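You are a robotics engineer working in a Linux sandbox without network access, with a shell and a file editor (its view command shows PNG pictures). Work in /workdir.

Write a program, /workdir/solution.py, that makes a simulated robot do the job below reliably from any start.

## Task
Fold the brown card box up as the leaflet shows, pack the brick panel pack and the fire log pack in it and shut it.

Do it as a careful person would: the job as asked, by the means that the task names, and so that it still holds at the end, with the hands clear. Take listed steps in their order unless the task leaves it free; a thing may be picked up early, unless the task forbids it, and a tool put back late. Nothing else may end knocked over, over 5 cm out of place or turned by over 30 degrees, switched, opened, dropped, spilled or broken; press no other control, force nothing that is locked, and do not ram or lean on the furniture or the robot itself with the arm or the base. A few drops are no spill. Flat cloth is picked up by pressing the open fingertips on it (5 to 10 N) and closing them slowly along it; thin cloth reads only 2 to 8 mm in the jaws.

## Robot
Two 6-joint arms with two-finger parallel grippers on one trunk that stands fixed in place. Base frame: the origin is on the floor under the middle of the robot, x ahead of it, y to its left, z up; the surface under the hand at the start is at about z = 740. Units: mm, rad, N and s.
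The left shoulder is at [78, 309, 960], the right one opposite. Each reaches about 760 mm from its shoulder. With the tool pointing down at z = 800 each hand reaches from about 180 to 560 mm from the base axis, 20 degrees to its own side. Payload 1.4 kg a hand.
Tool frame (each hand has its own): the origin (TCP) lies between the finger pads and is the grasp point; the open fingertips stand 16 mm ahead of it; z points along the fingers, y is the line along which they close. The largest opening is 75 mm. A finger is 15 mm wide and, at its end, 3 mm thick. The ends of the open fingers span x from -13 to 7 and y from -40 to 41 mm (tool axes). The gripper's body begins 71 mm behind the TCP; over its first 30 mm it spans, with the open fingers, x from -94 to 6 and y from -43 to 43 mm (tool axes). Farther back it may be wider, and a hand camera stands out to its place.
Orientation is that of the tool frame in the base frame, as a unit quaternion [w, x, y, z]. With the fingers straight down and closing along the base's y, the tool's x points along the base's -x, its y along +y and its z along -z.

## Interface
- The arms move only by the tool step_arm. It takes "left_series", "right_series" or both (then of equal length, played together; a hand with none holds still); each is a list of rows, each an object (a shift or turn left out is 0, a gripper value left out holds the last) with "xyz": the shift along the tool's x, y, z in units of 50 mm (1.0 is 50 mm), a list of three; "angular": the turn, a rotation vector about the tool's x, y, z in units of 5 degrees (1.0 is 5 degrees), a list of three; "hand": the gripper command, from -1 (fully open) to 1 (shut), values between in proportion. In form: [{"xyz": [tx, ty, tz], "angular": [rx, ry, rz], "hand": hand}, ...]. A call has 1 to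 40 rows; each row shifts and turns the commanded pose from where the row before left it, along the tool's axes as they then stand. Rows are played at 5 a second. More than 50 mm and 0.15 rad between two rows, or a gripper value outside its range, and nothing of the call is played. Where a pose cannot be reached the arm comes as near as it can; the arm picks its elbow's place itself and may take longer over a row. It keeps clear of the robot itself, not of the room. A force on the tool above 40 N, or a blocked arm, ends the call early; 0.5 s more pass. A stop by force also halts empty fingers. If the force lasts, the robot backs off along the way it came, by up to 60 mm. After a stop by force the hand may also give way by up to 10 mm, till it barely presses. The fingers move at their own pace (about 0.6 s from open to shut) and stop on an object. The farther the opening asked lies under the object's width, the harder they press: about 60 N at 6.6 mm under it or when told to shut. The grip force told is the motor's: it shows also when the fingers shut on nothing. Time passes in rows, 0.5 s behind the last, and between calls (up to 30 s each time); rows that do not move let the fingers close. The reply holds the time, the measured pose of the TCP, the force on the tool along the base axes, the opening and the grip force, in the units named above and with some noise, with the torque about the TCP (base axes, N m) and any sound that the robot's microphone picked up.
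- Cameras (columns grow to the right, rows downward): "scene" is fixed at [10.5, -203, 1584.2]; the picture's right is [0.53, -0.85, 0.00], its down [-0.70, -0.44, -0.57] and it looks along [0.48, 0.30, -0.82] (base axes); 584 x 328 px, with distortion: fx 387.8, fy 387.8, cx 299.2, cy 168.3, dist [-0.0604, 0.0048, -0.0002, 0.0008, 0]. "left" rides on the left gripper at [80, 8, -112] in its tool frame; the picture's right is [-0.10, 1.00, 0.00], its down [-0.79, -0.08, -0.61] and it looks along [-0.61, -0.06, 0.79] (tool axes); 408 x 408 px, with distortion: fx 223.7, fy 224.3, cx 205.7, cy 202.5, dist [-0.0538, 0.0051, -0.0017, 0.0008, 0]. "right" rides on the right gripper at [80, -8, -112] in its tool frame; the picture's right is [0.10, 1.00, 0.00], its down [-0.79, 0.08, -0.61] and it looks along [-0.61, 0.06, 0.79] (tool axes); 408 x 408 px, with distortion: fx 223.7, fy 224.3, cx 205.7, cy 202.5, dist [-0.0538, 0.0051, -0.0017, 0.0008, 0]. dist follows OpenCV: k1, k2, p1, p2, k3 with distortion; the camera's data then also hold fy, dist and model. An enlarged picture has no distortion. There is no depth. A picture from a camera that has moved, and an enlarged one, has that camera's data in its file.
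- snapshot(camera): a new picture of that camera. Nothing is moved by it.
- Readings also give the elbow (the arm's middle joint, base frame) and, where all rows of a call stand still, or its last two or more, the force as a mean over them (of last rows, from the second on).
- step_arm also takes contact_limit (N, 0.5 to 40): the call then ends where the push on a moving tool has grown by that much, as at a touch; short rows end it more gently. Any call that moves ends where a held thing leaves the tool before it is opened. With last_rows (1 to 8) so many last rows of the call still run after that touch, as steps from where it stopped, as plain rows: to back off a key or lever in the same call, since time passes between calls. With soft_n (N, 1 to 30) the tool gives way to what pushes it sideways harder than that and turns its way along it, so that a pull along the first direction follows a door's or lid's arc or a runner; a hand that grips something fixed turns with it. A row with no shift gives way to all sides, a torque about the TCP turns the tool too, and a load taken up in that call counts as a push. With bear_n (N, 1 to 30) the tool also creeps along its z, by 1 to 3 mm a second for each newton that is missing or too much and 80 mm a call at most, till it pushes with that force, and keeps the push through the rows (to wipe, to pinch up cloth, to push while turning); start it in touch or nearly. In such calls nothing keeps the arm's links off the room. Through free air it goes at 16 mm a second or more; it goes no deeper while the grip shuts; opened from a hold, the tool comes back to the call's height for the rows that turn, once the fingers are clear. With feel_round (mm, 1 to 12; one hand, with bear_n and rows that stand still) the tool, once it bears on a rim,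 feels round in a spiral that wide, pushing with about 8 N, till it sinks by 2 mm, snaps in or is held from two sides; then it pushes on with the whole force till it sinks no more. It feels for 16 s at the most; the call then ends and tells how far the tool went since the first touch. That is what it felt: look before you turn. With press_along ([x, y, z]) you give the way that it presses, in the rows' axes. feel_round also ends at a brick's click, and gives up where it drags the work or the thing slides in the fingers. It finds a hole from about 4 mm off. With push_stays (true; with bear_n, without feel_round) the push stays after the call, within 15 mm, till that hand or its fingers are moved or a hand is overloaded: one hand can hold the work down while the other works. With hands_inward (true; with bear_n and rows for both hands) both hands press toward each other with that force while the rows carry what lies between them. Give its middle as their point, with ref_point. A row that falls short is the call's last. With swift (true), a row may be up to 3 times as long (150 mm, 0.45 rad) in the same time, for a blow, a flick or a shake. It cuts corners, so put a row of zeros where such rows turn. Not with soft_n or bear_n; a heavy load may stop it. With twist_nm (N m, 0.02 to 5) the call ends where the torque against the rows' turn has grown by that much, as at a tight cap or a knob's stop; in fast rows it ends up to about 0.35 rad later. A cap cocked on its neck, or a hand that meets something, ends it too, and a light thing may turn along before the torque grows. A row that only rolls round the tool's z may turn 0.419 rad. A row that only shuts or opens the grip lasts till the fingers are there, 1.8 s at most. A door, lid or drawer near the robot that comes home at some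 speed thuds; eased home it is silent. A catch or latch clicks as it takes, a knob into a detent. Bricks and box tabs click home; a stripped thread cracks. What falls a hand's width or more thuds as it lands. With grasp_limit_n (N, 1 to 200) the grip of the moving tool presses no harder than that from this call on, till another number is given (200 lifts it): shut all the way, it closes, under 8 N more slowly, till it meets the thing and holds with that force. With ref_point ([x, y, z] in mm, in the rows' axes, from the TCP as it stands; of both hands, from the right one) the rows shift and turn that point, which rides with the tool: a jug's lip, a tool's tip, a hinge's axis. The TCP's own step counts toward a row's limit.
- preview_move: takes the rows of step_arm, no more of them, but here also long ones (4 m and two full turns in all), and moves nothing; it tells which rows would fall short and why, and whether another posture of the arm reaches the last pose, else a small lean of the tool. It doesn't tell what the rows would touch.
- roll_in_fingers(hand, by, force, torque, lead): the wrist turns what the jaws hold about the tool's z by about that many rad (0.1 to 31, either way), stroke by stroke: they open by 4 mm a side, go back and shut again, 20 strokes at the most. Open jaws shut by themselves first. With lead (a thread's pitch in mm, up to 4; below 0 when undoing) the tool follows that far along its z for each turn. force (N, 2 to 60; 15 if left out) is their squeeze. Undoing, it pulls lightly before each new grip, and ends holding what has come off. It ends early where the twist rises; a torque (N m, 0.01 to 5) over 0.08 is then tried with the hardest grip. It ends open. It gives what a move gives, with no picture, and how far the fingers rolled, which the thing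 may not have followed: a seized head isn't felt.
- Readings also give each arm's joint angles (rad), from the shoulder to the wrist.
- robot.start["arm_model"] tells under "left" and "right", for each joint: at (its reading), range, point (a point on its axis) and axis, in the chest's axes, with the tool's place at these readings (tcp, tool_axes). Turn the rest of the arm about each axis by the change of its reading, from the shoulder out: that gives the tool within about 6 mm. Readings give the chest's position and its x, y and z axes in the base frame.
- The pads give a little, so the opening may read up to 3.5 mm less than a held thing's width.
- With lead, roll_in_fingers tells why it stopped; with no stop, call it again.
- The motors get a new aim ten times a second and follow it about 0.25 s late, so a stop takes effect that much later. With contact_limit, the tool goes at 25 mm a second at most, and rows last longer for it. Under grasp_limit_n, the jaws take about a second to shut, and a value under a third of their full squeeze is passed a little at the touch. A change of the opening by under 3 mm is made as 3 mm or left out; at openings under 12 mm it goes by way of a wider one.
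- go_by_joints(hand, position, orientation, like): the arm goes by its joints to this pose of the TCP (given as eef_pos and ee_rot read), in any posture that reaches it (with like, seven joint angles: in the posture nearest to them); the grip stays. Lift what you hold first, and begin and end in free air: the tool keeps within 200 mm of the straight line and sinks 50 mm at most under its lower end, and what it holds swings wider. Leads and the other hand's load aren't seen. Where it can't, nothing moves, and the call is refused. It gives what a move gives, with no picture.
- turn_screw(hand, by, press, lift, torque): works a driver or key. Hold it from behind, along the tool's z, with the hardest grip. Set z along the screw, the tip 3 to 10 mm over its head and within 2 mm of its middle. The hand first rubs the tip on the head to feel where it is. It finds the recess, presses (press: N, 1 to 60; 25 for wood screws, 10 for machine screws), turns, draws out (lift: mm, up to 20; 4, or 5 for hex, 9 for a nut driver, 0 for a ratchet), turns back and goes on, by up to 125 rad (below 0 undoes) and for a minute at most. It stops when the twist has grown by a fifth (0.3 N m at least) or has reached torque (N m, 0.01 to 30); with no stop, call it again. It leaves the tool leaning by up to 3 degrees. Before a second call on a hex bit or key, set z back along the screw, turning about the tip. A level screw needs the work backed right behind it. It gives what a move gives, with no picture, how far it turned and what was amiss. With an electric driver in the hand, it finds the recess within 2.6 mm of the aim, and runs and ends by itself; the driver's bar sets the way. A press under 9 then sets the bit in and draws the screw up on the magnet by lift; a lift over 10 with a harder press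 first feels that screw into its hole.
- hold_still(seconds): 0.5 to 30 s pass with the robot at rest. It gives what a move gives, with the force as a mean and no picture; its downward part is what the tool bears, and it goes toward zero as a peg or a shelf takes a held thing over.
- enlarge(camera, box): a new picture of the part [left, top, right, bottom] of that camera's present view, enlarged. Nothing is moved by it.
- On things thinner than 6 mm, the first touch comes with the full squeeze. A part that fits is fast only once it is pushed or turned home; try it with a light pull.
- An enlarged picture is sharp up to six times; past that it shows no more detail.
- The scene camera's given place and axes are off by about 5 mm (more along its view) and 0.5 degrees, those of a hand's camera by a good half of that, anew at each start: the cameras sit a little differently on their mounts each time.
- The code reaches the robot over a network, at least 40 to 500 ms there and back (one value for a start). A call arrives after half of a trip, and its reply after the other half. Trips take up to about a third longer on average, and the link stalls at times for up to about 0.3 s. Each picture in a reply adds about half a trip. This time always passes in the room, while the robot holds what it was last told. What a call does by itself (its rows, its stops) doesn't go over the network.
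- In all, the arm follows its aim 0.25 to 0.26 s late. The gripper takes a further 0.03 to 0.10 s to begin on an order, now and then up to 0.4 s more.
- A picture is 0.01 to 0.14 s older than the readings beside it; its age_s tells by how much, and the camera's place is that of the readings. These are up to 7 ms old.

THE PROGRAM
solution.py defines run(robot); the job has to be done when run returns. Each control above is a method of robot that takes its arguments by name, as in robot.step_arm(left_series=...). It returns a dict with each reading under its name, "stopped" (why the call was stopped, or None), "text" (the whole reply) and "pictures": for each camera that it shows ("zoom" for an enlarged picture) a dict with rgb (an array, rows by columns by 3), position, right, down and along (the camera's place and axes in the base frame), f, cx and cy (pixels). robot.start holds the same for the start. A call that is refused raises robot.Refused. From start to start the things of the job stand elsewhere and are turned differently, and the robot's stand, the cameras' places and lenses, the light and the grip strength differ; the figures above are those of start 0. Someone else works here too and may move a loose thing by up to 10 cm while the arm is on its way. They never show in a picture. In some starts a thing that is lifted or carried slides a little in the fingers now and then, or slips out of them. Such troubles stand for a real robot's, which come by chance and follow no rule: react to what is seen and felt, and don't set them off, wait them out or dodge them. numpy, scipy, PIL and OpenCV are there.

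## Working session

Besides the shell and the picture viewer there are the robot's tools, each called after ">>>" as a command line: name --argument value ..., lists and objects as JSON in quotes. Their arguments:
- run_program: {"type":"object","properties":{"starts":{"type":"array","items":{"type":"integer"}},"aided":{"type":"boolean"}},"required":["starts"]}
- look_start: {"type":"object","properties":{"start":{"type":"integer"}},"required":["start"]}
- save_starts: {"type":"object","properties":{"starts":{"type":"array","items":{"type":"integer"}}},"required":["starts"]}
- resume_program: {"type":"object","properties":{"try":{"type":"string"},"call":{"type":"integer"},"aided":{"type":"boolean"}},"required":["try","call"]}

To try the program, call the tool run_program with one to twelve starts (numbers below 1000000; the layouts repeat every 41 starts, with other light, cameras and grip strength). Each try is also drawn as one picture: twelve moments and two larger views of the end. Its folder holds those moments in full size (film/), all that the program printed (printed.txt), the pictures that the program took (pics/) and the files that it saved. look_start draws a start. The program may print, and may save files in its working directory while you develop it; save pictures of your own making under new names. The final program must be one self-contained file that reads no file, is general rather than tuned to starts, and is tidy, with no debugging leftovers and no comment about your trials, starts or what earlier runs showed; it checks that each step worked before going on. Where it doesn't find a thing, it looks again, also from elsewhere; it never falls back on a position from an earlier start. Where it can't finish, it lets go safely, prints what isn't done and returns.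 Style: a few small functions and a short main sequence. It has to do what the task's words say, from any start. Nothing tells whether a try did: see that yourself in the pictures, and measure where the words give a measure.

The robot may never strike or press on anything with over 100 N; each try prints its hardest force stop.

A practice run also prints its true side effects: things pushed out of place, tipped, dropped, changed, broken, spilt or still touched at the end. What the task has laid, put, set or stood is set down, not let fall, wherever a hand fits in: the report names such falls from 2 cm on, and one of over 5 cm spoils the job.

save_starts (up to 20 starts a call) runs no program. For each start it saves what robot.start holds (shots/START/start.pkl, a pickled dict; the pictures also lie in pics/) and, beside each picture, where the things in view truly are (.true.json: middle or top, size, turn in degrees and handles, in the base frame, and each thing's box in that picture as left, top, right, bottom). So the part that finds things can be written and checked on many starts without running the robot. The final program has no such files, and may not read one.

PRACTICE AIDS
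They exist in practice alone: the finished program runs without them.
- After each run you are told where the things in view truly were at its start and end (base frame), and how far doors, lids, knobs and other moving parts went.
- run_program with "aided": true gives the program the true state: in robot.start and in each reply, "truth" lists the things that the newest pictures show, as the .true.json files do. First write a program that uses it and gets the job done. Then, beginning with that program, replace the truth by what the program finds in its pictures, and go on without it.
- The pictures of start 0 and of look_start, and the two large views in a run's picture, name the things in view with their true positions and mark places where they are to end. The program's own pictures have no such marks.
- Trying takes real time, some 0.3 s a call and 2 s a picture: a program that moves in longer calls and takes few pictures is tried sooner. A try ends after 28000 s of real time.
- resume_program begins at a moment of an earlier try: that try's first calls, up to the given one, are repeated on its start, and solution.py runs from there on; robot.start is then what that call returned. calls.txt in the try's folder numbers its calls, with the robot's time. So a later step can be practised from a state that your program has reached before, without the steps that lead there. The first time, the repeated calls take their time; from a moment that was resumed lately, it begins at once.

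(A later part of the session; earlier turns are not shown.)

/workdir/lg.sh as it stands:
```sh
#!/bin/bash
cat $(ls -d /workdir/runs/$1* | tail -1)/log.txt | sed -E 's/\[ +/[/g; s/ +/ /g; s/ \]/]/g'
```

```bash
cd /workdir && cat dev/harness.py dev/s3.py
```

```text
import pickle, os, sys, time, copy
np.set_printoptions(suppress=True, precision=1, linewidth=220)
LOG=open('log.txt','w') if '/runs/' in os.getcwd() else sys.stdout
def log(*a): print(*a,file=LOG,flush=True)
SH={'left side':'LS','right side':'RS','left front ear':'LF','right front ear':'RF','left back ear':'LB','right back ear':'RB','front wall':'FW','wall top':'WT','inner wall':'IW','back wall':'BW','lid':'LID','left lid wing':'LW','right lid wing':'RW','lid flap':'TF'}
def tru(r):
    o=[];b=''
    for t in r.get('truth',[]):
        n=t['name']
        if n=='brown card box': b=f"box({t['centre'][0]:.0f},{t['centre'][1]:.0f},{t['centre'][2]:.0f};{t['yaw']+90:.0f}" +(f" tilt{t['tilt']})" if t['tilt'] else ')')
        elif 'now' in t and abs(t['now'])>0.6: n=n[15:]; o.append(f"{SH.get(n,n)}={t['now']:.0f}")
    return b+' '+' '.join(sorted(o))
class Spy:
    def __init__(s,robot): s._r=robot; s.start=robot.start; s.Refused=robot.Refused; s.n=0; s.cell=None; s.pics=[]; s.truth=robot.start.get('truth'); s.verbose=True
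    def __getattr__(s,name):
        def f(**kw):
            r=getattr(s._r,name)(**kw); s.n+=1; c=s.cell
            if r.get('truth'): s.truth=r['truth']
            ex=' | '.join(l for l in r['text'].split('\n') if not l.startswith(('left_','right_','chest','time','left joints','right joints','taken')))
            if name in('snapshot','enlarge'):
                pic=list(r['pictures'].values())[0]; cam=kw['camera']
                arms={a.side:dict(q=a.joints(),pose=a.pose(),cam=a.camera(a.joints()),grip=a.grip) for a in c.arms} if c else None
                s.pics.append((cam,pic,arms,r.get('truth'),(getattr(c,'origin',None),getattr(c,'turn',None),dict(getattr(c,'angles',{})))))
                if s.verbose: log(f'  #{s.n} pic{len(s.pics)}',cam,tru(r))
            elif 'time' in r and c is not None:
                old=c.last; c.last=r; o=f"#{s.n} {r['time']:.0f}s"
                for a in c.arms:
                    if a.side+'_series' in kw or name!='step_arm':
                        p,R=a.pose(); pm,Rm=a.meant(); T=getattr(c,'turn',np.eye(3)); loc=c.local(p) if hasattr(c,'origin') else p
                        o+=f" {a.side[0].upper()}{loc} e{(p-pm)@T}"+(f" w{r[a.side+'_gripper_width']}" if 1<a.grip<74 or r[a.side+'_gripper_width']>1 and a.grip<1 else '')
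                        if s.verbose==2: o+=f" F{np.array(r[a.side+'_force'])@T} lag{np.degrees(a.aim-a.joints())}"
                if s.verbose or (ex or r["stopped"]) and "left the tool" not in ex: log(o,tru(r),ex)
            return r
        return f
    def save(s): pickle.dump(s.pics,open('out.pkl','wb'))
def freeze(c):
    d={k:v for k,v in c.__dict__.items() if k not in('robot','left','right','arms','last','looks')}
    return d,[{k:v for k,v in a.__dict__.items() if k!='cell'} for a in c.arms]
def checkpoint(c,name):
    if not isinstance(c.robot,Spy): return
    pickle.dump((c.robot.n,freeze(c),{k:v for k,v in c.last.items() if k!='pictures'}),open(f'ck_{name}.pkl','wb')); log(f'== checkpoint {name} call {c.robot.n}')
def thaw(robot,path):
    n,(d,arms),last=pickle.load(open(path,'rb')); c=Cell.__new__(Cell); c.__dict__.update(d); c.robot=robot; c.last=last
    c.arms=[]
    for a in arms: A=Arm.__new__(Arm); A.__dict__.update(a); A.cell=c; c.arms.append(A)
    c.left,c.right=c.arms=tuple(c.arms)
    if robot is not None: robot.n=n
    return c
def truth_frame(c):
    for t in c.robot.truth:
        if t['name']=='brown card box': c.origin=vec(*t['centre'][:2],TABLE); c.turn=rz(t['yaw']+90)
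def run(robot):
    spy=Spy(robot); c=thaw(spy,CK) if CK else Cell(spy); spy.cell=c
    try: experiment(c)
    except Exception:
        import traceback; log(traceback.format_exc()[-900:])
    finally: spy.save()
LONG={'left side':'left side','right side':'right side','front wall':'front','wall top':'top','inner wall':'inner','back wall':'back','lid':'lid','lid flap':'tuck','left lid wing':'left wing','right lid wing':'right wing'}
def sync(c,pose=True,**expect):
    """dev: take pose and angles from the truth"""
    if 'Fake' in type(c.robot._r).__name__:
        c.angles.update({k.replace('_',' '):v for k,v in expect.items()}); return
    if pose: truth_frame(c)
    for t in c.robot.truth:
        n=t['name'][15:]
        if 'now' in t and t['name'].startswith('brown card box'): c.angles[LONG.get(n,n)]=t['now']
def note(c,s): log('  >',s,f"#{c.robot.n}",tru({'truth':c.robot.truth}))
FAKE=lambda c:'Fake' in type(c.robot._r).__name__
def thing(c,name): return [t for t in c.robot.truth if t['name']==name][0]
def err(a): return a.cell.local(a.pose()[0])-a.cell.local(a.meant()[0])
def away(arm):
    rise(arm,95); arm.travel(vec(330,250*arm.sign,890),tool(0,10*arm.sign),settle=False)
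def pick_to(c,arm,p,yaw,q,roll2,height=12,z=3.5):
    az=np.degrees(np.arctan2(*(p-arm.points[0])[1::-1])); roll=(yaw-az+90)%180-90+az
    for k in (0,8,16,24):
        R=tool(-k*cosd(az),-k*sind(az),roll)
        if arm.reaches([(p+UP*4,R),(p+UP*60,R)]): break
    rise(arm,90); arm.travel(p+UP*60,R,grip=75,settle=False); arm.move((p+UP*(z+k/6),None),settle=True)
    w=arm.clasp(12); note(c,f'clasp {w} lean {k}')
    arm.move((p+UP*(z+height+k),rz(roll)@rz(-roll)@R)); 
    R2=rz(roll2-roll)@R
    for way in q[:-1]: arm.move((way+UP*(z+height+k),None),pace=20)
    arm.move((q[-1]+UP*(z+height+k),R2),(q[-1]+UP*(z+k/6),None),pace=20); arm.run([arm.goal],grip=75,rest=3); rise(arm,90)
def park_packs(c):
    for name,q in (('brick panel pack',[vec(350,-400,TABLE)]),):
        t=thing(c,name); pick_to(c,c.right,vec(*t['centre'][:2],TABLE),t['yaw']+(90 if 'fire' in name else 0),q,0)
    c.last=c.robot.step_arm(right_series=[{'xyz':[0,0,0]}],grasp_limit_n=200)
def side(c,arm,other):
    s=arm.sign; name=arm.side+' side'
    hold(other,0,-27*s,tool(-12,-17*s,0))
    h,f,q=crease(name,c.angles)
    for _ in range(4):
        ok=lift(arm,h,f,50.8,tool(0,6*s)); note(c,f'lift {ok}'); rise(arm,85); sync(c,**{name:35})
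        if ok: break
    assert c.angles[name]>15
    R=tool(0,20*s)
    go(arm,h+f*62+UP*8,R,85)
    short=swing(arm,h,f,q,42,12,139,R,3,6); note(c,f'over {short:.1f}'); c.last=c.robot.hold_still(seconds=8)
    swing(arm,h,f,q,42,139,70,R,0,0); sync(c,**{name:82}); note(c,'rest'); rise(arm,80)
def ear(c,arm,e):
    s=arm.sign; name=f"{arm.side} {'back' if e>0 else 'front'} ear"; side=arm.side+' side'
    def pose(a,tilt=84):
        R,t=panel_frames({side:tilt,name:a})[name]
        x,z=vec(-e,0,0),vec(0,-s,0)
        return R@vec(90*e,106*s,1.4)+t, ry(-8*max(0,1-a/60)*(e>0))@R@np.array([x,np.cross(z,x),z]).T
    ok=[a for a in range(0,161,5) if arm.reaches([(c.at(*pose(a)[0]),c.turn@pose(a)[1])]) or e<0 and a>90]
    first,last=(35,150) if e<0 else (0,max(ok))
    p=pose(0,c.angles[side])[0]+vec(0,5*s,0)
    go(arm,p,pose(first)[1],75,grip=60)
    arm.follow([(*pose(first),0*UP,10)],pace=8); w=arm.clasp(20); note(c,f'{name} {first} {last} pinch {w} e{err(arm)}')
    arm.follow([(*pose(a),0*UP) for a in np.linspace(first,last,15)[1:]],pace=20); note(c,f'{last} e{err(arm)}')
    c.last=c.robot.hold_still(seconds=8)
    arm.follow([(*pose(a,86),0*UP) for a in np.linspace(last,last*0.6,5)[1:]],pace=20)
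    arm.run([arm.goal],grip=30,rest=2); rise(arm,85); sync(c,**{name:85}); note(c,'rest')
def flatten(c,arm):
    s=arm.sign; name=f"{arm.side} back ear"; R=tool(-6,0,0)
    def step(u,v,g,fu,fv,z=22): return vec(u,(v+g/2)*s,z),R,vec(fu,fv*s,0),g
    go(arm,step(104,44,70,0,0)[0],R,85,grip=70)
    for seg in ([(70,44,70,-1.3,0),(48,44,64,-1.3,.3)],[(35,48,42,-1,.5),(28,58,22,-.3,0)]):
        arm.follow([step(*x) for x in seg],pace=10); note(c,f'{name} {seg[-1][:2]} e{err(arm)}')
    arm.follow([step(27,66,13,0,0)]); w=arm.clasp(25); note(c,f'pinch {w} e{err(arm)}')
    c.last=c.robot.hold_still(seconds=4)
    arm.follow([step(27,60,22,0,0)],rest=2); rise(arm,85); sync(c,**{name:90}); note(c,'rest')
def B(*a): return rz(-90)@tool(*a)
def front(c):
    L,R=c.arms; arm=R
    away(R); hold(L,6,32,B(0,24,0),85); note(c,'hold')
    for _ in range(3):
        ok=lift(arm,vec(-64,0,0),vec(-1,0,0),106,B(0,-6,0),top=60,squeeze=4,force=1.5); note(c,f'lift {ok}')
        arm.follow([(c.local(arm.meant()[0])+vec(-25,0,15),None,0*UP)]); sync(c,front=30); note(c,'rest')
        if ok: break
    assert c.angles['front']>15
    go(arm,*inner(-185,35,20,0,0,0)[:2],110); checkpoint(c,'under'); front2(c)
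def inner(u,z,k,g,f,a):
    return vec(u-g/2*cosd(k),0,z-g/2*sind(k)),B(0,-k,0),f*vec(cosd(a),0,sind(a)),g
def front2(c):
    L,R=c.arms; arm=R
    arm.follow([inner(-185,11,20,0,0,0)]+[inner(-67-106*cosd(a),106*sind(a)-16,20,0,1.5,90-a) for a in range(15,56,10)]); sync(c,False,front=55); note(c,f'half e{err(arm)}')
    arm.follow([inner(-67-106*cosd(a),106*sind(a)-16,20,62,1.5,90-a) for a in range(60,91,10)]); sync(c,False,front=88); note(c,f'up e{err(arm)}')
    for seg in ([(-48,88,20,62,3,-20),(-33,78,20,62,3.5,-45)],[(-24,68,24,62,4,-70),(-21,57,25,56,4,-90)]):
        arm.follow([inner(*x) for x in seg]); sync(c,False,top=40,inner=40); note(c,f'{seg[-1][:2]} e{err(arm)}')
    checkpoint(c,'over'); front3(c)
def tip(c,arm):
    p,R=arm.pose(); return c.local(p+R[:,1]*np.sign(R[:,1]@c.turn[:,0])*c.last[arm.side+'_gripper_width']/2)[[0,2]]
def front3(c):
    L,R=c.arms; arm=R
    for x in ((-30,54,22,56,7,-110),(-38,50,20,56,8,-110),(-42,44,18,56,8,-110),(-44,37,15,50,8,-110),(-47,30,10,44,6,-110)):
        arm.follow([inner(*x)],rest=2); note(c,f'{x[:2]} w{c.last["right_gripper_width"]} t{tip(c,arm)}')
    checkpoint(c,'hook'); front4(c)
def fine(c,s):
    if FAKE(c): return note(c,s)
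    d={t['name'][15:]:t['now'] for t in c.robot.truth if 'now' in t}
    b=thing(c,'brown card box')
    log(' >',s,b['centre'],round(sum(d.get(k,0) for k in('front wall','wall top','inner wall')),1),[d.get(k) for k in('front wall','wall top','inner wall','left side','left front ear')],c.last['right_gripper_width'],tip(c,c.right))
def front4(c):
    L,R=c.arms; arm=R
    arm.follow([inner(-42,26,12,40,2,-100)],rest=2); fine(c,'x'); away(L)
    def at(g,k,z): return vec(-65.4-(53-z)*np.tan(np.radians(k))+g/2/cosd(k),0,z),B(0,k,0)
    arm.follow([(*at(32,5,24),-2*UP,32),(*at(24,10,24),-2*UP,24)],rest=3); fine(c,24); checkpoint(c,'ten'); front5(c)
def front5(c):
    L,R=c.arms; arm=R
    def at(g,k,z): return vec(-65.4,0,53)+ry(k)@vec(g/2,0,z-53),B(0,k,0)
    def total(): sync(c,False); return sum(c.angles[k] for k in('front','top','inner'))
    sync(c); arm.follow([(*at(24,0,22),-2*UP,24),(*at(14,0,22),-1*UP)],rest=2); fine(c,'ready')
    c.play({arm:arm.with_grip(arm.rows([arm.goal],1*UP),0)},rest=2,grasp_limit_n=20); fine(c,f'clamp F{c.last["right_grip_force"]}')
    for N in (20,14,9):
      for f in ((14,22,28) if N==20 else (28,)):
        c.play({arm:arm.rows([arm.goal],-f*UP)},rest=2,grasp_limit_n=N); fine(c,f'down {f} {N} F{c.last["right_grip_force"]} {c.last["right_force"][2]}')
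        if c.local(arm.pose()[0])[2]<12: break
      if c.local(arm.pose()[0])[2]<12: break
    z=c.local(arm.pose()[0])[2]+4; arm.follow([(*at(10,0,z),-12*UP),(*at(10,0,z),-3*UP)],rest=2); fine(c,'eased')
    arm.run([arm.goal],push=-UP,grip=19,rest=2); fine(c,'19')
    arm.run([arm.goal],grip=40,rest=3); fine(c,'open'); checkpoint(c,'stays')
    if total()>262:
        rise(arm,75); p=vec(-59,0,55); go(arm,p+6*UP,B(0,0,0),70)
        for f in (2,12,24,30):
            arm.follow([(p-2*UP,None,-UP*f)],pace=3,rest=2); fine(c,f'press {f} {c.local(arm.pose()[0])}')
        arm.follow([(p,None,-10*UP),(p,None,0*UP),(p+UP*12,None,0*UP)]); fine(c,'off'); rise(arm,90); away(arm); checkpoint(c,'front')
def stage_a(c):
    L,R=c.arms
    park_packs(c); note(c,'parked')
    drag(c,vec(385,30,TABLE),0,{L:(0,100,(0,12,0),(0,12,0)),R:(0,-100,(0,-12,0),(0,-12,0))}); note(c,'dragged'); sync(c); checkpoint(c,'A')
def stage_sides(c):
    L,R=c.arms
    away(R); side(c,R,L); away(L); side(c,L,R); checkpoint(c,'sides')
def stage_ears(c):
    L,R=c.arms
    for arm,other in (c.arms,c.arms[::-1]):
        s=arm.sign; away(arm); hold(other,-103,-45*s,tool(-17,-25*s,90*s),90,12); ear(c,arm,1); away(other)
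    for arm,other in (c.arms[::-1],c.arms):
        s=arm.sign; away(arm); hold(other,135,-25*s,tool(-10,-20*s,30*s),90,12); ear(c,arm,-1); away(other)
    away(L); checkpoint(c,'ears')
def to_b(c):
    L,R=c.arms
    w=shift(R,vec(375,-65,TABLE),90); note(c,f'shifted {w}'); sync(c); checkpoint(c,'B')
def experiment(c):
    c.robot.verbose=False; L,R=c.arms
    for a in c.arms: a.__dict__.setdefault('load',np.zeros(6))
    stages={'calib':[stage_a,stage_sides,stage_ears,to_b,front],'A':[stage_sides,stage_ears,to_b,front],'sides':[stage_ears,to_b,front],'A2':[stage_ears,to_b,front],'ears':[to_b,front],'B':[front],'under':[front2],'over':[front3],'hook':[front4],'ten':[front5]}
    for f in stages[CK.split('ck_')[1][:-4]]: f(c)
```

```bash
cd /workdir && cat dev/s4.py dev/s5.py dev/s6.py dev/s7.py dev/fake.py dev/sheet.py dev/plot.py
```

```text
def press(c):
    L,R=c.arms; arm=R
    rise(arm,75); p=vec(-57.5,0,55); go(arm,p+6*UP,B(0,0,90),70)
    for f in (2,12,20,26):
        arm.follow([(p-2*UP,None,-UP*f)],pace=3,rest=2); fine(c,f'press {f} {c.local(arm.pose()[0])}')
    arm.follow([(p,None,-10*UP),(p,None,0*UP),(p+UP*12,None,0*UP)]); fine(c,'off'); rise(arm,90); away(arm); checkpoint(c,'front')
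def flap(c,arm,name,along,length,R1,R2,R3,last,H,wait,r=34):
    hold(c.arms[arm is c.left],*H,85); note(c,'hold')
    for _ in range(3):
        h,f,q=crease(name,c.angles,along)
        ok=lift(arm,h,f,length,R1,85,squeeze=5.5,force=2.5); note(c,f'lift {ok}'); rise(arm,70); sync(c,**{name:35})
        if ok: break
    assert c.angles[name]>15
    h,f,q=crease(name,c.angles,along)
    go(arm,h+f*(length+10)+UP*8,R2,70)
    short=swing(arm,h,f,q,r,12,last,R2,2.5,6,R3); note(c,f'over {short:.1f} e{err(arm)}'); c.last=c.robot.hold_still(seconds=wait)
    swing(arm,h,f,q,r,last,0.52*last,R2,0,0,R3); sync(c,**{name:0.6*last}); note(c,'rest'); rise(arm,85)
def wings(c):
    L,R=c.arms; sync(c)
    flap(c,L,'right wing',180,42.3,B(9,10,-90),B(4,15,-90),B(24,15,-90),158,(178,45,B(-20,-10,90)),8); away(L)
    flap(c,L,'left wing',180,42.3,B(-9,10,-90),B(-10,15,-90),B(-26,15,-90),158,(178,-22,B(10,-30,60)),8); away(L)
    flap(c,L,'tuck',0,42.5,B(0,9,0),B(0,20,0),None,100,(150,0,B(0,-22,0)),3); away(L); away(R); checkpoint(c,'wings')
def experiment(c):
    c.robot.verbose=False; L,R=c.arms
    stages={'stays':[press,wings],'front':[wings]}
    for f in stages[CK.split('ck_')[1][:-4]]: f(c)
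def lidlog(c,s):
    if FAKE(c): return note(c,s)
    d={t['name'][15:]:t['now'] for t in c.robot.truth if 'now' in t}; b=thing(c,'brown card box')
    log(' >',s,b['centre'],b['tilt'],[d.get(k) for k in('back wall','lid','lid flap','left lid wing','right lid wing')],c.local(c.left.pose()[0]),c.local(c.right.pose()[0]))
def on_wall(c):
    R=c.right; A=B(0,-45,0); p=vec(-60.5,0,53.6)-foremost(A,-UP)*[1,0,1]
    go(R,p+6*UP,A,75); R.follow([(p,None,-UP*f) for f in (1,5,10)],pace=4); lidlog(c,'held')
def raise_lid(c):
    L,R=c.arms; sync(c); on_wall(c); f0=c.angles['tuck']
    def tuck(T,d=16):
        b=0.92*T; phi=min(T+f0,114)
        return vec(64+51*cosd(b)+118*cosd(T)+d*cosd(phi),0,1.4+51*sind(b)+118*sind(T)+d*sind(phi)),ry(90-phi)@B(-26,0,0),vec(cosd(T),0,sind(T))*min(1.5,T/10)
    go(L,*tuck(0,55)[:2],90,grip=28); L.follow([tuck(0,18)],pace=8); w=L.clasp(20); lidlog(c,f'pinch {w}')
    for seg in ((5,12,22,32),(42,52,62,70)):
        L.follow([tuck(T) for T in seg]); sync(c,False,back=seg[-1]); lidlog(c,(seg[-1],err(L)))
    c.last=c.robot.hold_still(seconds=5)
    L.follow([tuck(T)[:2]+(0*UP,) for T in (60,50,40,32)]); L.run([L.goal],grip=30,rest=2); L.follow([tuck(32,65)[:2]+(0*UP,)]); sync(c,False,back=26); lidlog(c,'released'); checkpoint(c,'preset'); over(c)
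def on(b,l,r,f,k=33,g=68):
    t=b+l; n=vec(-sind(t),0,cosd(t)); A=B(0,k,0); ahead=vec(-cosd(k),0,sind(k))
    p=vec(64+51*cosd(b)+r*cosd(t),0,1.4+51*sind(b)+r*sind(t))-n*1.4
    return p-ahead*(g/2+(3 if ahead@n>0 else 0)),A,n*f,g
def over(c):
    L,R=c.arms
    L.follow([(vec(290,0,135),B(0,33,0),0*UP,68),(vec(290,0,32),B(0,33,0),0*UP)],pace=20)
    for seg in ([(18,2,112,0),(28,4,100,.5)],[(42,7,88,1),(56,11,76,1)],[(70,17,65,1.5),(82,25,62,2)],[(89,35,61,2)],[(90,46,60,2)],[(90,56,60,2)],0,[(90,64,60,2)]):
        if not seg: R.follow([(vec(-66,0,58),None,0*UP),(vec(-100,0,66),None,0*UP),(vec(-100,0,105),B(0,-38,0),0*UP)]); lidlog(c,'left'); continue
        L.follow([on(*x) for x in seg],pace=8,rest=2); sync(c,False,back=seg[-1][0],lid=seg[-1][1]); lidlog(c,seg[-1])
    checkpoint(c,'over'); tuck_in(c)
def tuck_in(c):
    L,R=c.arms; A=B(0,-38,0)
    def face(t,f,F,d=27,off=0):
        n=vec(-sind(t+f),0,cosd(t+f)); p=vec(66+118*cosd(t)+d*cosd(t+f),0,52.2+118*sind(t)+d*sind(t+f))
        return p-n*(1.4+off+foremost(A,n)@n),A,n*F
    R.follow([face(154,58,0,off=12)]); R.settle()
    for (t,f,F),back in (((154,62,0.5),0),((154,78,1.5),0.5),((154,92,2.5),1.5),((155,105,3.5),2.5),((161,104,3.5),2.5)):
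        p,Rl,push,g=on(90,t-90,60,1.5,33-(t-154)*0.8); p=p+vec(0,0,0)
        c.play({R:R.rows(R.line([(c.at(*face(t,f,F)[0]),None)],4),c.turn@face(t,f,F)[2]),L:L.rows(L.line([(c.at(*p),c.turn@Rl)],4),c.turn@(push+vec(-back,0,0)))},rest=2)
        sync(c,False,lid=t-90,tuck=f); lidlog(c,(t,f,err(L),err(R)))
    L.follow([on(90,77,60,3,23)],pace=4,rest=2); sync(c,False,lid=77); lidlog(c,'77')
    R.follow([(vec(-70,0,64),None,0*UP),(vec(-100,0,70),None,0*UP)],pace=6); lidlog(c,'off'); away(R)
    for f in (3,6,10): L.follow([on(90,90,62,f,15)],pace=4,rest=2); sync(c,False,lid=90); lidlog(c,f)
    L.follow([on(90,90,62,10,15)],rest=30); lidlog(c,'pressed'); checkpoint(c,'down')
    L.follow([on(90,90,62,0,15),(vec(45,0,80),None,0*UP),(vec(80,0,160),None,0*UP)],pace=5); lidlog(c,'off'); c.last=c.robot.hold_still(seconds=10); lidlog(c,'end')
def experiment(c):
    c.robot.verbose=False; L,R=c.arms
    stages={'front':[wings,raise_lid],'wings':[raise_lid],'preset':[over],'over':[tuck_in]}
    for f in stages[CK.split('ck_')[1][:-4]]: f(c)
def where(c,name,t): return ([x for x in c.robot.truth if x['name']==name and not FAKE(c)]+[t])[0]
def slide_pack(c,arm,name,t,way,a0,a1,force,drag=0.3):
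    p0=vec(*t['centre'][:2],TABLE+17)
    def at(p,a): R=tool(*a); return p-foremost(R,-UP),R
    def say(s):
        x=where(c,name,dict(centre=None,yaw=None,tilt=None)); p,R=arm.pose(); log('  ',s,p+foremost(R,-UP),p-arm.meant()[0],x['centre'],x['yaw'],x['tilt'])
    p,R=at(p0,a0); rise(arm,90); arm.travel(p+UP*70,R,grip=0,settle=False); say('over'); arm.move((p+UP*7,None),pace=20,settle=True); say('near')
    for f in (1,force/2,force): arm.move((p,None),push=-UP*f,pace=4); say(f)
    for seg in np.linspace(0,1,13)[1:].reshape(4,3):
        rows=[]
        for s in seg:
            p,R=at(p0+s*(vec(*way,TABLE+17)-p0),vec(*a0)+s*(vec(*a1)-a0))
            rows+=arm.rows(arm.line([(p,R)],50),force*(drag*unit((p-arm.meant()[0])*[1,1,0])-UP))
        c.play({arm:rows},rest=2); say(s)
    arm.move(*[(arm.pose()[0]+UP*z,None) for z in (4,12,70)],pace=20); c.snapshot('scene'); say('up')
    note(c,'slid'); return where(c,name,dict(centre=way))
def wing(c,arm,other):
    s=arm.sign; name=arm.side+' wing'
    away(arm); hold(other,185,-25*s,tool(-12,-17*s,0)); note(c,'hold')
    for _ in range(3):
        h,f,q=crease(name,c.angles,188)
        R=tool(0,4*s)
        ok=lift(arm,h,f,42.3,R); note(c,f'lift {ok} {np.degrees(rvec(R@DOWN.T))}'); rise(arm,70); sync(c,**{name:35})
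        if ok: break
    assert c.angles[name]>15
    R=within_reach(arm,tool(0,14*s),h+f*54+UP*70,h-f*35+UP*80)
    go(arm,h+f*54+UP*8,R,70)
    short=swing(arm,h,f,q,34,12,154,R,3,7); note(c,f'over {short:.1f}'); c.last=c.robot.hold_still(seconds=8)
    swing(arm,h,f,q,34,154,80,R,0,0); sync(c,**{name:92}); note(c,'rest'); rise(arm,80)
def experiment(c):
    L,R=c.arms; sync(c); c.robot.verbose=False
    w=shift(R,vec(335,0,TABLE),0); note(c,f'shifted {w}'); sync(c,not FAKE(c)); checkpoint(c,'A2')
    try:
        t=slide_pack(c,R,'fire log pack',dict(centre=(567,-209)),(480,-195),(-45,12,-90),(-30,12,-70),6)
        slide_pack(c,R,'fire log pack',t,(330,-290),(-28,0,15),(0,0,15),6)
    except Failed as e: log(e)
    away(R)
    wing(c,R,L); wing(c,L,R); away(R); away(L); checkpoint(c,'wings')
def probe(c,arm,name,along,length,R,seat,rise_,tn):
    hinge,out,q=crease(name,c.angles,along); y = 20 * np.sign(R[:, 1] @ out)
    hinge = vec(*hinge[:2], 0) - foremost(R, -UP, (y,)) + UP * 3 * abs(R[2, 1])
    arm.move((c.at(*(hinge + out * (length + 8) + 14 * UP)),c.turn@R)); arm.move((c.at(*(hinge + out * (length + 7) + 5 * UP)),None),settle=True)
    z0=hinge[2]
    def st():
        e=c.local(arm.pose()[0])-hinge; w=[t['now'] for t in c.robot.truth if t['name'].endswith(tn)]
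        return f"({e@out-length:.1f},{c.local(arm.pose()[0])[2]-z0:.1f}|{length*sind(w[0]) if w else -9:.1f})"
    arm.follow([(hinge + out * (length + 7), None, -UP * down) for down in (1, 5)], pace=3, rest=2); o=[st()]
    hinge[2] = c.local(arm.pose()[0])[2]
    for inward, down in seat:
        arm.follow([(hinge + out * length, None, -out * inward - UP * down)], pace=2, rest=2); o.append(st())
    o.append('/')
    for a,f,squeeze in rise_:
        along, across = out * cosd(a) + UP * sind(a), UP * cosd(a) - out * sind(a)
        arm.follow([(hinge + along * length, None, across * f - along * squeeze)],pace=50,rest=1); o.append(st())
    arm.follow([(hinge+out*(length+8)+14*UP,None,0*UP)])
    return ''.join(o)
def experiment(c):
    L,R=c.arms; sync(c); c.robot.verbose=False

    hold(R,180,-25,tool(-12,-17,0),85,25); note(c,f'hold {err(R)}')
    go(L,vec(178,100,20),tool(0,6),75,grip=40)
    up=lambda s:((0,-2,s),(2,0,s),(5,1,s),(9,1.5,s))
    for seat,s in ((((4,1.5),(2,6),(7,6)),7),(((3,5),(5,5),(7,5)),7),(((4,1.5),(2,6),(4,6)),4),(((5,8),(8,8),(10,8)),10)):
      log(seat)
      for a in ((0,6),(-12,8),(0,1),(0,14)):
        log(' ',a,probe(c,L,'left wing',178,42.3,tool(*a),seat,up(s),'left lid wing')); sync(c,not FAKE(c))
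    note(c,'end')
_rows=Arm.rows
def rows_(self,goals,push=None):
    self.__dict__.setdefault('_t',[]).extend(goals); return _rows(self,goals,push)
Arm.rows=rows_; Arm.trace=property(lambda s:s.__dict__.setdefault('_t',[])); Arm.learn=lambda s:None
class Fake:
    class Refused(Exception): pass
    def __init__(s,start,cell=None):
        s.start=start; s.r={k:v for k,v in (cell.last if cell else start).items() if k!='pictures'}; s.r['text']=''; s.r['stopped']=None
        s.arms={k:Arm(None,k,start) for k in('left','right')}
        s.aim={k:(getattr(cell,k).aim.copy() if cell else a.rest.copy()) for k,a in s.arms.items()}
        for a in s.arms.values(): a.truly=a.fk
    def step_arm(s,**kw):
        r=dict(s.r); c=s.spy.cell; s.g={k:r[k+'_gripper_width'] for k in s.arms}
        for A in c.arms:
            if not hasattr(A,'now'): A.now=A.goal
        n=max(len(kw.get(k+'_series') or []) for k in s.arms)
        G={A.side:A.trace[:] for A in c.arms}
        for i in range(max(map(len,G.values()))):
            for A in c.arms:
                if i<len(G[A.side]): A.now=G[A.side][i]
                s.g[A.side]=A.grip
            clearance(s)
        for A in c.arms: A.trace.clear()
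        for k,a in s.arms.items():
            rows=kw.get(k+'_series') or []
            assert len(rows)<=40
            q=np.array(r[k+'_joint angles'])
            for row in rows:
                p,R=a.fk(s.aim[k])[:2]; p=p-R@TIP; d=np.array(row.get('xyz',[0,0,0]))*50; w=np.radians(np.array(row.get('angular',[0,0,0]))*5)
                assert np.linalg.norm(d)<=50 and np.linalg.norm(w)<=0.15,(d,w)
                p,R=p+R@d,R@rmat(w); s.aim[k],m=a.ik(p+R@TIP,R,s.aim[k],0)
                if m>1: log('FAKE miss',k,m)
                q[JOINTS]=getattr(c,k).goal
                if 'hand' in row: r[k+'_gripper_width']=round((1-row['hand'])*37.5,1)
            r[k+'_joint angles']=list(q)
        r['time']+=0.5+0.2*max(len(kw.get(k+'_series') or []) for k in s.arms); s.r=r
        return r
    def hold_still(s,**kw): return s.r
    def snapshot(s,camera): return dict(s.r,pictures={camera:s.start['pictures'][camera]})
    def enlarge(s,camera,box): return dict(s.r,pictures={'zoom':s.start['pictures'][camera]})
from scipy.spatial import cKDTree
def cloud(opening):
    rng=np.random.default_rng(0); P=[]
    for S in hand_solids(opening)+[block((60,108),(-30,30),(-112,-160)),block((-20,80),(-8,8),(-140,-160))]:
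        for i in range(len(S)):
            for j in range(i): P.append(np.linspace(S[i],S[j],int(np.linalg.norm(S[i]-S[j])/7)+2))
    return np.vstack(P)
_cl={}
def body(a,q,g):
    g=int(round(g/5)*5)
    if g not in _cl: _cl[g]=cloud(g)
    p,R,pts,_=a.truly(q); H=_cl[g]@R.T+p
    links=np.vstack([np.linspace(pts[i],pts[i+1],12) for i in (1,2,3)]+[np.linspace(pts[4],p+R@vec(-44,0,-150),5)])
    return H,_cl[g],links
def guard(H,L,s):
    own=np.vstack([L[:12],np.linspace(vec(60,300*s,830),vec(60,300*s,960),6)])
    return min(np.hypot(np.maximum(H[:,0]-148,0),np.maximum(H[:,2]-828,0)).min()-32,cKDTree(own).query(H)[0].min()-90)
def boxcloud(c):
    P=[];N=[]
    for n,(R,t) in panel_frames(c.angles).items():
        o=np.array(PANELS[n][3],float); E=np.vstack([np.linspace(a,b,int(np.linalg.norm(a-b)/4)+2) for a,b in zip(o,np.roll(o,-1,0))]); E=np.vstack([E,(E+E.mean(0))/2])
        P.append((np.c_[E,np.full(len(E),1.4)]@R.T+t)@c.turn.T+c.origin); N+=[n]*len(E)
    return np.vstack(P),N
WORST={}; ROD=vec(*eval(os.environ.get('ROD','555,-309')))
REC=[]
def clearance(f):
    c=f.spy.cell
    if not hasattr(c,'origin'): return
    B={a.side:body(a,a.now,f.g[a.side]) for a in c.arms}; REC.append((B,boxcloud(c)[0]))
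    (H1,_,L1),(H2,_,L2)=B.values(); t1,t2=cKDTree(H1),cKDTree(H2)
    d={'hands':min(t1.query(H2)[0].min(),t1.query(L2)[0].min()-36,t2.query(L1)[0].min()-36,cKDTree(L1).query(L2)[0].min()-72)}
    P,N=boxcloud(c); T=cKDTree(P)
    for k,(H,loc,L) in B.items():
        hi=loc[:,2]<-55; dd,ii=T.query(H[hi]); j=dd.argmin(); d[f'{k}{"cam" if loc[hi][j,0]>20 else ""}-{N[ii[j]]}']=dd[j]
        fi=(loc[:,2]>=-55)&(loc[:,2]<-14); dd,ii=T.query(H[fi]); j=dd.argmin(); d[f'{k}finger-{N[ii[j]]}']=dd[j]+7
        d[k+'-table']=H[hi,2].min()-TABLE
        d[k+'-guard']=guard(H,L,1 if k=='left' else -1)+10
        rod=np.linspace(vec(*ROD,745),vec(*ROD,926),20); t=cKDTree(rod); d[k+'-rod']=min(t.query(H)[0].min()-8,t.query(L)[0].min()-44)
    for a in c.arms: d[a.side+'-J6']=np.degrees(np.minimum(a.now-a.limits[:,0],a.limits[:,1]-a.now)).min()+5
    d['box-rod']=np.abs(P[:,:2]-ROD).max(1).min()-28
    for k,v in d.items(): WORST[k]=min(WORST.get(k,999),v)
def best_hold(c,other,since,us,vs,lx=range(-30,31,10),ly=range(-40,41,10),rolls=range(-90,91,30),top=4):
    w='left' if other.side=='right' else 'right'; rec=REC[since:]
    tH=cKDTree(np.vstack([b[w][0][::3] for b,_ in rec])); tL=cKDTree(np.vstack([b[w][2] for b,_ in rec])); tB=cKDTree(np.vstack([p for _,p in rec[::5]])); out=[]
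    nominal=rz(90*round(c.heading/90)).T
    for u in us:
      for v in vs:
        for a in [(x,y,r) for x in lx for y in ly for r in rolls]:
            R=c.turn@nominal@tool(*a); p=c.at(u,v,3); H=_cl[0][::5]@R.T+p; hi=_cl[0][::5,2]<-25
            d=(tH.query(H,distance_upper_bound=70)[0].min(),tB.query(H[hi],distance_upper_bound=40)[0].min())
            out.append((min(d[0],60,2*d[1])-0.15*np.hypot(*a[:2])-0.02*abs(a[2]),u,v,a,d))
    out.sort(key=lambda o:-o[0]); n=0
    for sc,u,v,a,d in out:
        R=c.turn@nominal@tool(*a); p=c.at(u,v,3)
        if not other.reaches([(p,R),(p+UP*90,R)]): continue
        q=other.ik(p,R,other.rest)[0]; H,_,L=body(other,q,0)
        dl=min(tL.query(H)[0].min()-36,tH.query(L)[0].min()-36,tL.query(L)[0].min()-72); foot=guard(H,L,other.sign)
        if dl<20 or foot<8: continue
        log('   HOLD',other.side,u,v,a,np.round(d),round(dl),round(foot)); n+=1
        if n>=top: break
_note=note
def note(c,s):
    log('  >',s,{k:int(v) for k,v in WORST.items() if v<(30 if k=='hands' else 12)}); WORST.clear()
_Spy=Spy
class Spy(_Spy):
    def __init__(s,r): super().__init__(r); r.spy=s
import json,glob,re
_n=int(re.search(r'start(\d+)',CK).group(1)) if CK else int(os.environ.get('S',0))
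_st=pickle.load(open(f'/workdir/shots/{_n}/start.pkl','rb'))
_t=json.load(open(glob.glob(f'/workdir/shots/{_n}/pics/*scene*.true.json')[0])); _st['truth']=_t if isinstance(_t,list) else _t['things']
os.chdir('/tmp'); run(Fake(_st,thaw(None,CK) if CK else None))
import sys,pickle,cv2,numpy as np,glob
run=sorted(glob.glob('/workdir/runs/%s*'%(sys.argv[1] if sys.argv[1]!='-' else '')))[-1]
out=pickle.load(open(run+'/out.pkl','rb')); idx=[int(i) for i in sys.argv[2].split(',')] if len(sys.argv)>2 and sys.argv[2]!='all' else range(1,len(out)+1)
cols=int(sys.argv[3]) if len(sys.argv)>3 else 4; H=int(sys.argv[4]) if len(sys.argv)>4 else 340
ims=[]
for i in idx:
    im=out[i-1][1]['rgb'][:,:,::-1]; im=cv2.resize(im,(im.shape[1]*H//im.shape[0],H),interpolation=cv2.INTER_AREA); im=(255*(im/255.)**0.8).astype(np.uint8)
    cv2.putText(im,str(i),(5,20),0,0.7,(0,0,255),2); ims.append(im)
rows=[np.hstack(ims[i:i+cols]) for i in range(0,len(ims),cols)]; w=max(r.shape[1] for r in rows)
cv2.imwrite('/workdir/pics/a.png',np.vstack([np.pad(r,((0,0),(0,w-r.shape[1]),(0,0))) for r in rows]))
def scatter(sets,cols=6,w=280,h=200):
    ims=[]
    for name,x,y in sets:
        im=np.full((h,w,3),255,np.uint8); x=np.array(x);y=np.array(y)
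        x0,x1,y0,y1=x.min(),x.max()+1e-9,y.min(),y.max()+1e-9
        X=lambda v:int(8+(v-x0)/(x1-x0)*(w-16)); Y=lambda v:int(h-8-(v-y0)/(y1-y0)*(h-40))
        cv2.line(im,(0,Y(0)),(w,Y(0)),(200,200,200)); cv2.line(im,(X(0),0),(X(0),h),(200,200,200))
        for a,c in zip(x,y): cv2.circle(im,(X(a),Y(c)),1,(200,0,0),-1)
        cv2.putText(im,f'{name} x[{x0:.2g},{x1:.2g}] y[{y0:.2g},{y1:.2g}]',(2,14),0,0.4,(0,0,0)); cv2.rectangle(im,(0,0),(w,h),(0,0,0)); ims.append(im)
    while len(ims)%cols: ims.append(ims[0]*0)
    cv2.imwrite('/workdir/pics/a.png',np.vstack([np.hstack(ims[i:i+cols]) for i in range(0,len(ims),cols)]))
```

View /workdir/start0/pics/000_scene.png

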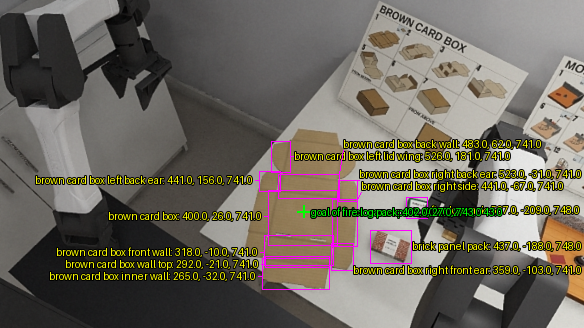

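```bash
cd /workdir && ls shots/0 shots/0/pics runs | head -120; cat shots/0/pics/*scene*.true.json | head -c 3500; cat dev/v1.py
```

```text
runs:
002_start0
003_start0
004_start0
005_start0
006_start0
006_start14
006_start15
007_start0
008_start0
009_start0
010_start0
011_start0
012_start0
013_start0
014_start0
015_start0
016_start0
017_start0
018_start0
019_start0
020_start0
021_start0
022_start0
023_start0
024_start0
025_start0
026_start0
027_start0
028_start0
029_start0
030_start0
031_start0
032_start0
033_start0
034_start0
035_start0
036_start0
037_start0
038_start0
039_start0
040_start0
041_start0
042_start0
043_start0
044_start0
045_start0
046_start0
047_start0
048_start0
049_start0
050_start0
051_start0
052_start0
053_start0
054_start0
055_start0
056_start0
057_start0

shots/0:
pics
start.pkl

shots/0/pics:
000_left.json
000_left.png
000_left.true.json
000_right.json
000_right.png
000_right.true.json
000_scene.json
000_scene.png
000_scene.true.json
{"time_s": 0.0, "things": [{"name": "brown card box", "centre": [400.0, 26.0, 741.0], "size": [153.0, 128.0, 3.0], "yaw": -66.0, "tilt": 0, "foot_top_z": [740.0, 743.0], "box": [268, 190, 337, 245]}, {"name": "brick panel pack", "centre": [437.0, -188.0, 748.0], "size": [81.0, 48.0, 16.0], "yaw": -82.0, "tilt": 0, "foot_top_z": [740.0, 756.0], "box": [370, 230, 411, 263]}, {"name": "brown card box inside", "top": [402.0, 27.0, 743.0], "size": [126.0, 91.0], "yaw": -66.0}, {"name": "fire log pack", "centre": [567.0, -209.0, 748.0], "size": [62.0, 42.0, 17.0], "yaw": -74.0, "tilt": 0, "foot_top_z": [740.0, 757.0], "box": [406, 197, 427, 218]}, {"name": "brass tie rod", "centre": [555.0, -309.0, 836.0], "size": [16.0, 16.0, 180.0], "yaw": 90.0, "tilt": 1, "foot_top_z": [746.0, 926.0]}, {"name": "brown card box right front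 ear", "centre": [359.0, -103.0, 741.0], "handles": [[336.0, -108.0, 741.0]], "moves": "turns", "axis": [-0.4, 0.92, 0.0], "pivot": [386.0, -92.0, 741.0], "now": -0.0, "shut_open": [90.0, 0.0], "box": [331, 243, 353, 270]}, {"name": "brown card box right side", "centre": [441.0, -67.0, 741.0], "moves": "turns", "axis": [-0.92, -0.4, 0.0], "pivot": [431.0, -44.0, 741.0], "now": -0.0, "shut_open": [90.0, 0.0], "box": [332, 199, 357, 246]}, {"name": "stair tread", "centre": [532.0, -420.0, 773.0], "size": [72.0, 32.0, 67.0], "yaw": 96.0, "tilt": 0, "foot_top_z": [740.0, 807.0]}, {"name": "brown card box inner wall", "centre": [265.0, -32.0, 741.0], "handles": [[250.0, -39.0, 741.0]], "moves": "turns", "axis": [-0.4, 0.92, 0.0], "pivot": [289.0, -22.0, 741.0], "now": -0.0, "shut_open": [90.0, 0.0], "box": [262, 258, 329, 289]}, {"name": "brown card box wall top", "centre": [292.0, -21.0, 741.0], "moves": "turns", "axis": [-0.4, 0.92, 0.0], "pivot": [295.0, -20.0, 741.0], "now": -0.0, "shut_open": [90.0, 0.0], "box": [265, 256, 329, 267]}, {"name": "stair tread", "centre": [653.0, -307.0, 773.0], "size": [72.0, 32.0, 67.0], "yaw": 84.0, "tilt": 0, "foot_top_z": [740.0, 807.0]}, {"name": "brown card box front wall", "centre": [318.0, -10.0, 741.0], "moves": "turns", "axis": [-0.4, 0.92, 0.0], "pivot": [342.0, 1.0, 741.0], "now": -0.0, "shut_open": [90.0, 0.0], "box": [264, 235, 333, 265]}, {"name": "brown card box right back ear", "centre": [523.0, -31.0, 741.0], "handles": [[541.0, -19.0, 741.0]], "moves": "turns", "axis": [0.4, -0.92, 0.0], "pivot": [497.0, -43.0, 741.0], "now": 0.0, "shut_open": [90.0, 0.0], "box": [338, 180, 357, 201]}, {"name": "brown card box left back ear", "centre": [441.0, 156.0, 741.0], "handles": [[465.0, 155.0, 741.0]], "moves": "turns", "axis": [0.4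, -0.92, 0.0], "pivot": [415.0, 145.0, 741.0], "now": 0.0, "shut_open": [90.0, 0.0], "box": [259, 171, 280, 191]}, {"name": "brown card box left lid wing", "centre": [526.0, 181.0, 741.0], "handles": [[531.0, 200.0, 741.0]], "moves": "turns", "axis": [0.92, 0.4, 0.0], "pivot": [531.0, 162.0, 741.0], "now": 0.0, "shut_open": [90.0, 0.0], "box": [271, 141, 290, 172]}, {"name": "brown card box back wall", "centre": [483.0, 62.0, 741.0], "moves": "turns", "axis": [0.4, -0.92, 0.0], "pivot": [459.0, 52.0, 741.0], "now": -0.0, "shut_open": [90.0, 0.0], "box": [278, 174, 339, 198]}]}import pickle,cv2,numpy as np
out=pickle.load(open('runs/003_start0/out.pkl','rb'))
def proj(p,P):
    d=P-p['position']; z=d@p['along']; return np.stack([p['f']*(d@p['right'])/z+p['cx'],p['f']*(d@p['down'])/z+p['cy']],-1)
a=np.radians(24); S=3
u,v=np.meshgrid(np.arange(300,-190,-1/S),np.arange(145,-145,-1/S))
P=np.stack([400+u*np.cos(a)-v*np.sin(a),26+u*np.sin(a)+v*np.cos(a),u*0+743],-1)
acc=np.zeros(u.shape+(3,));w=np.zeros(u.shape)
for c,p,_ in out[:8]:
    m=proj(p,P).astype(np.float32)
    acc+=cv2.remap(p['rgb'].astype(np.float32),m[...,0],m[...,1],cv2.INTER_LINEAR); w+=cv2.remap(np.ones(p['rgb'].shape[:2],np.float32),m[...,0],m[...,1],cv2.INTER_LINEAR)
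im=(acc/np.maximum(w,1e-3)[...,None]*1.3).clip(0,255).astype(np.uint8)[::-1,:,::-1].copy()
cv2.imwrite('pics/a.png',im[::-1,::-1])
ims=[cv2.resize(p['rgb'][:,:,::-1],None,fx=1.4,fy=1.4) for c,p,_ in out[8:] if c=='right']
g=lambda x:(255*(x/255.)**0.6).astype(np.uint8)
cv2.imwrite('pics/b.png',g(np.vstack([np.hstack(ims[:3]),np.hstack(ims[3:])])))
```

```bash
cd /workdir && cat > /tmp/l.py <<'E'
import json,glob,pickle,cv2,numpy as np
ims=[]
for s in range(20):
    T={}
    for f in glob.glob(f'shots/{s}/pics/*.true.json'):
        for t in json.load(open(f))['things']:
            if 'centre' in t: T[(t['name'],tuple(t['centre']))]=t
    o=f'{s}:'
    for (n,_),t in sorted(T.items()):
        if n.startswith('brown card box '): continue
        o+=f" {n.split()[0][:5]}({t['centre'][0]:.0f},{t['centre'][1]:.0f},{t.get('yaw',0)+(90 if n=='brown card box' else 0):.0f})"
    print(o)
    st=pickle.load(open(f'shots/{s}/start.pkl','rb')); ims.append(cv2.resize(st['pictures']['scene']['rgb'][:,:,::-1],(350,197),interpolation=cv2.INTER_AREA))
cv2.imwrite('pics/a.png',np.vstack([np.hstack(ims[i:i+4]) for i in range(0,20,4)]))
E
python3 /tmp/l.py; ./lg.sh 043 | cut -c1-220 | tail -32
```

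```text
0: brass(555,-309,90) brick(437,-188,-82) brown(400,26,24) fire(567,-209,-74) stair(532,-420,96) stair(653,-307,84)
1: brick(478,-90,90) brown(319,97,14) fire(566,-95,38) stair(525,-480,-90) stair(433,-320,96) stair(434,-642,-94) stair(500,-638,-85)
2: brick(583,-103,-12) brown(410,29,33) fire(537,-213,-56) stair(532,-470,96)
3: brass(505,-309,90) brick(519,-160,-110) brown(403,33,35) fire(631,-52,162)
4: brass(505,-259,90) brick(416,-205,-81) brown(333,20,-15) fire(683,-135,-118)
5: brass(555,-309,90) brick(545,-227,-37) brown(456,98,-10) fire(644,-159,82) stair(625,-580,-90) stair(532,-420,96) stair(533,-743,-94) stair(596,-418,95) stair(600,-738,-86) stair(653,-307,84) stair(660,-740,-93) stair(661,-421,90)
6: brass(505,-309,90) brick(658,-84,74) brown(344,-49,35) fire(428,-237,141) stair(482,-420,96) stair(603,-307,84)
7: brass(505,-259,90) brick(544,-110,139) brown(485,147,16) fire(366,-96,127) stair(575,-530,-90) stair(482,-370,96) stair(483,-693,-94) stair(546,-368,95) stair(550,-688,-86) stair(603,-257,84) stair(610,-690,-93) stair(611,-371,90) stair(674,-368,89)
8: brick(552,-165,154) brown(393,23,24) fire(591,-49,102)
9: brick(590,-63,35) brown(381,49,40) fire(463,-139,76) stair(525,-480,-90) stair(433,-320,96) stair(434,-642,-94) stair(500,-638,-85)
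10: brass(555,-208,90) brick(414,-50,78) brown(478,138,-9) fire(710,-89,-140) stair(625,-480,-90) stair(533,-320,96) stair(534,-642,-94) stair(596,-318,95) stair(600,-638,-85)
11: brass(555,-359,90) brick(457,-202,163) brown(421,23,-20) fire(694,-187,62) stair(532,-470,96) stair(596,-468,95)
12: brick(534,-63,-72) brown(431,138,-2) fire(677,-37,92) stair(482,-320,96) stair(483,-643,-94)
13: brick(484,-58,139) brown(416,214,-22) fire(728,72,9) stair(533,-592,-94) stair(533,-270,96)
14: brass(555,-258,90) brick(444,-140,90) brown(404,96,-11) fire(669,-101,-167)
15: brass(505,-308,90) brick(510,-155,36) brown(445,90,-6) fire(645,-121,-85) stair(575,-580,-90) stair(483,-420,96) stair(484,-742,-94) stair(546,-418,95) stair(611,-421,90)
16: brick(535,-29,166) brown(451,217,4) fire(683,38,38) stair(575,-430,-90) stair(483,-592,-94) stair(483,-270,96) stair(546,-268,95)
17: brass(605,-359,90) brick(516,-281,-49) brown(424,-33,-10) fire(617,-241,31) stair(582,-470,96) stair(583,-793,-94)
18: brass(505,-259,90) brick(635,-135,180) brown(427,148,33) fire(495,-157,87) stair(482,-370,96)
19: brick(530,-39,-95) brown(335,110,10) fire(410,-112,57) stair(525,-480,-90) stair(433,-643,-94)
 > press 2 [-57.8 2.8 53.4] [381.0, -56.0, 742.0] 268.5 [89.5, 79.4, 99.6, 88.7, 89.6] 0.0 [-57.8 53.4]
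 > press 12 [-57.6 3.8 51.8] [381.0, -56.0, 742.0] 268.6 [89.6, 79.4, 99.6, 88.7, 89.6] 0.0 [-57.6 51.8]
 > press 20 [-57.3 3.6 50.9] [381.0, -56.0, 742.0] 268.7 [89.6, 85.3, 93.8, 88.9, 89.6] 0.0 [-57.3 50.9]
 > press 26 [-58.3 5.6 47.7] [381.0, -56.0, 742.0] 268.9 [89.7, 89.0, 90.2, 89.1, 89.6] 0.0 [-58.3 47.7]
 > off [381.0, -56.0, 742.0] 268.6 [89.4, 89.0, 90.2, 89.2, 89.6] 0.0 [-56.6 68.9]
== checkpoint front call 285
 > hold #292 box(381,-56,742;89) FW=89 IW=90 LB=83 LF=90 LS=89 RB=85 RS=89 WT=89
 seat [-3. -1. 0.6] end r 43.3 a 61
 > lift True #301 box(381,-57,742;89) FW=89 IW=90 LB=83 LF=90 LS=89 RB=85 RS=89 TF=55 WT=89
 > over -0.2 e[2.3 -1. -0.6] #306 box(381,-57,742;89) FW=89 IW=90 LB=83 LF=90 LS=89 RB=85 RS=89 TF=169 WT=89
 > rest #308 box(381,-57,742;89) FW=89 IW=90 LB=83 LF=90 LS=89 RB=85 RS=89 TF=102 WT=89
 > hold #319 box(381,-57,742;89) FW=89 IW=90 LB=83 LF=90 LS=89 RB=85 RS=89 TF=102 WT=89
 seat [-0.4 -0.8 2.] end r 44.6 a 110
 > lift False #330 box(379,-56,742;88) FW=89 IW=90 LB=83 LF=90 LS=89 LW=9 RB=85 RS=89 TF=102 WT=89
 seat [2. -1.8 1.8] end r 37.1 a 78
 > lift True #340 box(379,-56,742;88) FW=89 IW=90 LB=83 LF=90 LS=89 LW=80 RB=85 RS=89 TF=102 WT=89
 > over 0.4 e[-2.1 5.2 -1.5] #347 box(379,-56,742;88) FW=89 IW=90 LB=83 LF=90 LS=89 LW=162 RB=85 RS=89 TF=102 WT=89
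 > rest #349 box(379,-56,742;88) FW=89 IW=90 LB=83 LF=90 LS=89 LW=97 RB=85 RS=89 TF=102 WT=89
 > hold #358 box(379,-56,742;88) FW=89 IW=90 LB=83 LF=90 LS=89 LW=98 RB=85 RS=89 TF=102 WT=89
 seat [-2. 4.9 -0.8] end r 38.1 a 55
 > lift True #367 box(380,-54,742;90) FW=89 IW=90 LB=83 LF=90 LS=89 LW=99 RB=85 RS=89 RW=45 TF=102 WT=89
 > over -6.9 e[1.6 -0.9 -7.7] #375 box(380,-54,742;90) FW=89 IW=90 LB=83 LF=90 LS=89 LW=99 RB=85 RS=89 RW=170 TF=102 WT=89
 > rest #377 box(380,-54,742;90) FW=89 IW=90 LB=83 LF=90 LS=89 LW=99 RB=85 RS=89 RW=102 TF=102 WT=89
== checkpoint wings call 382
```

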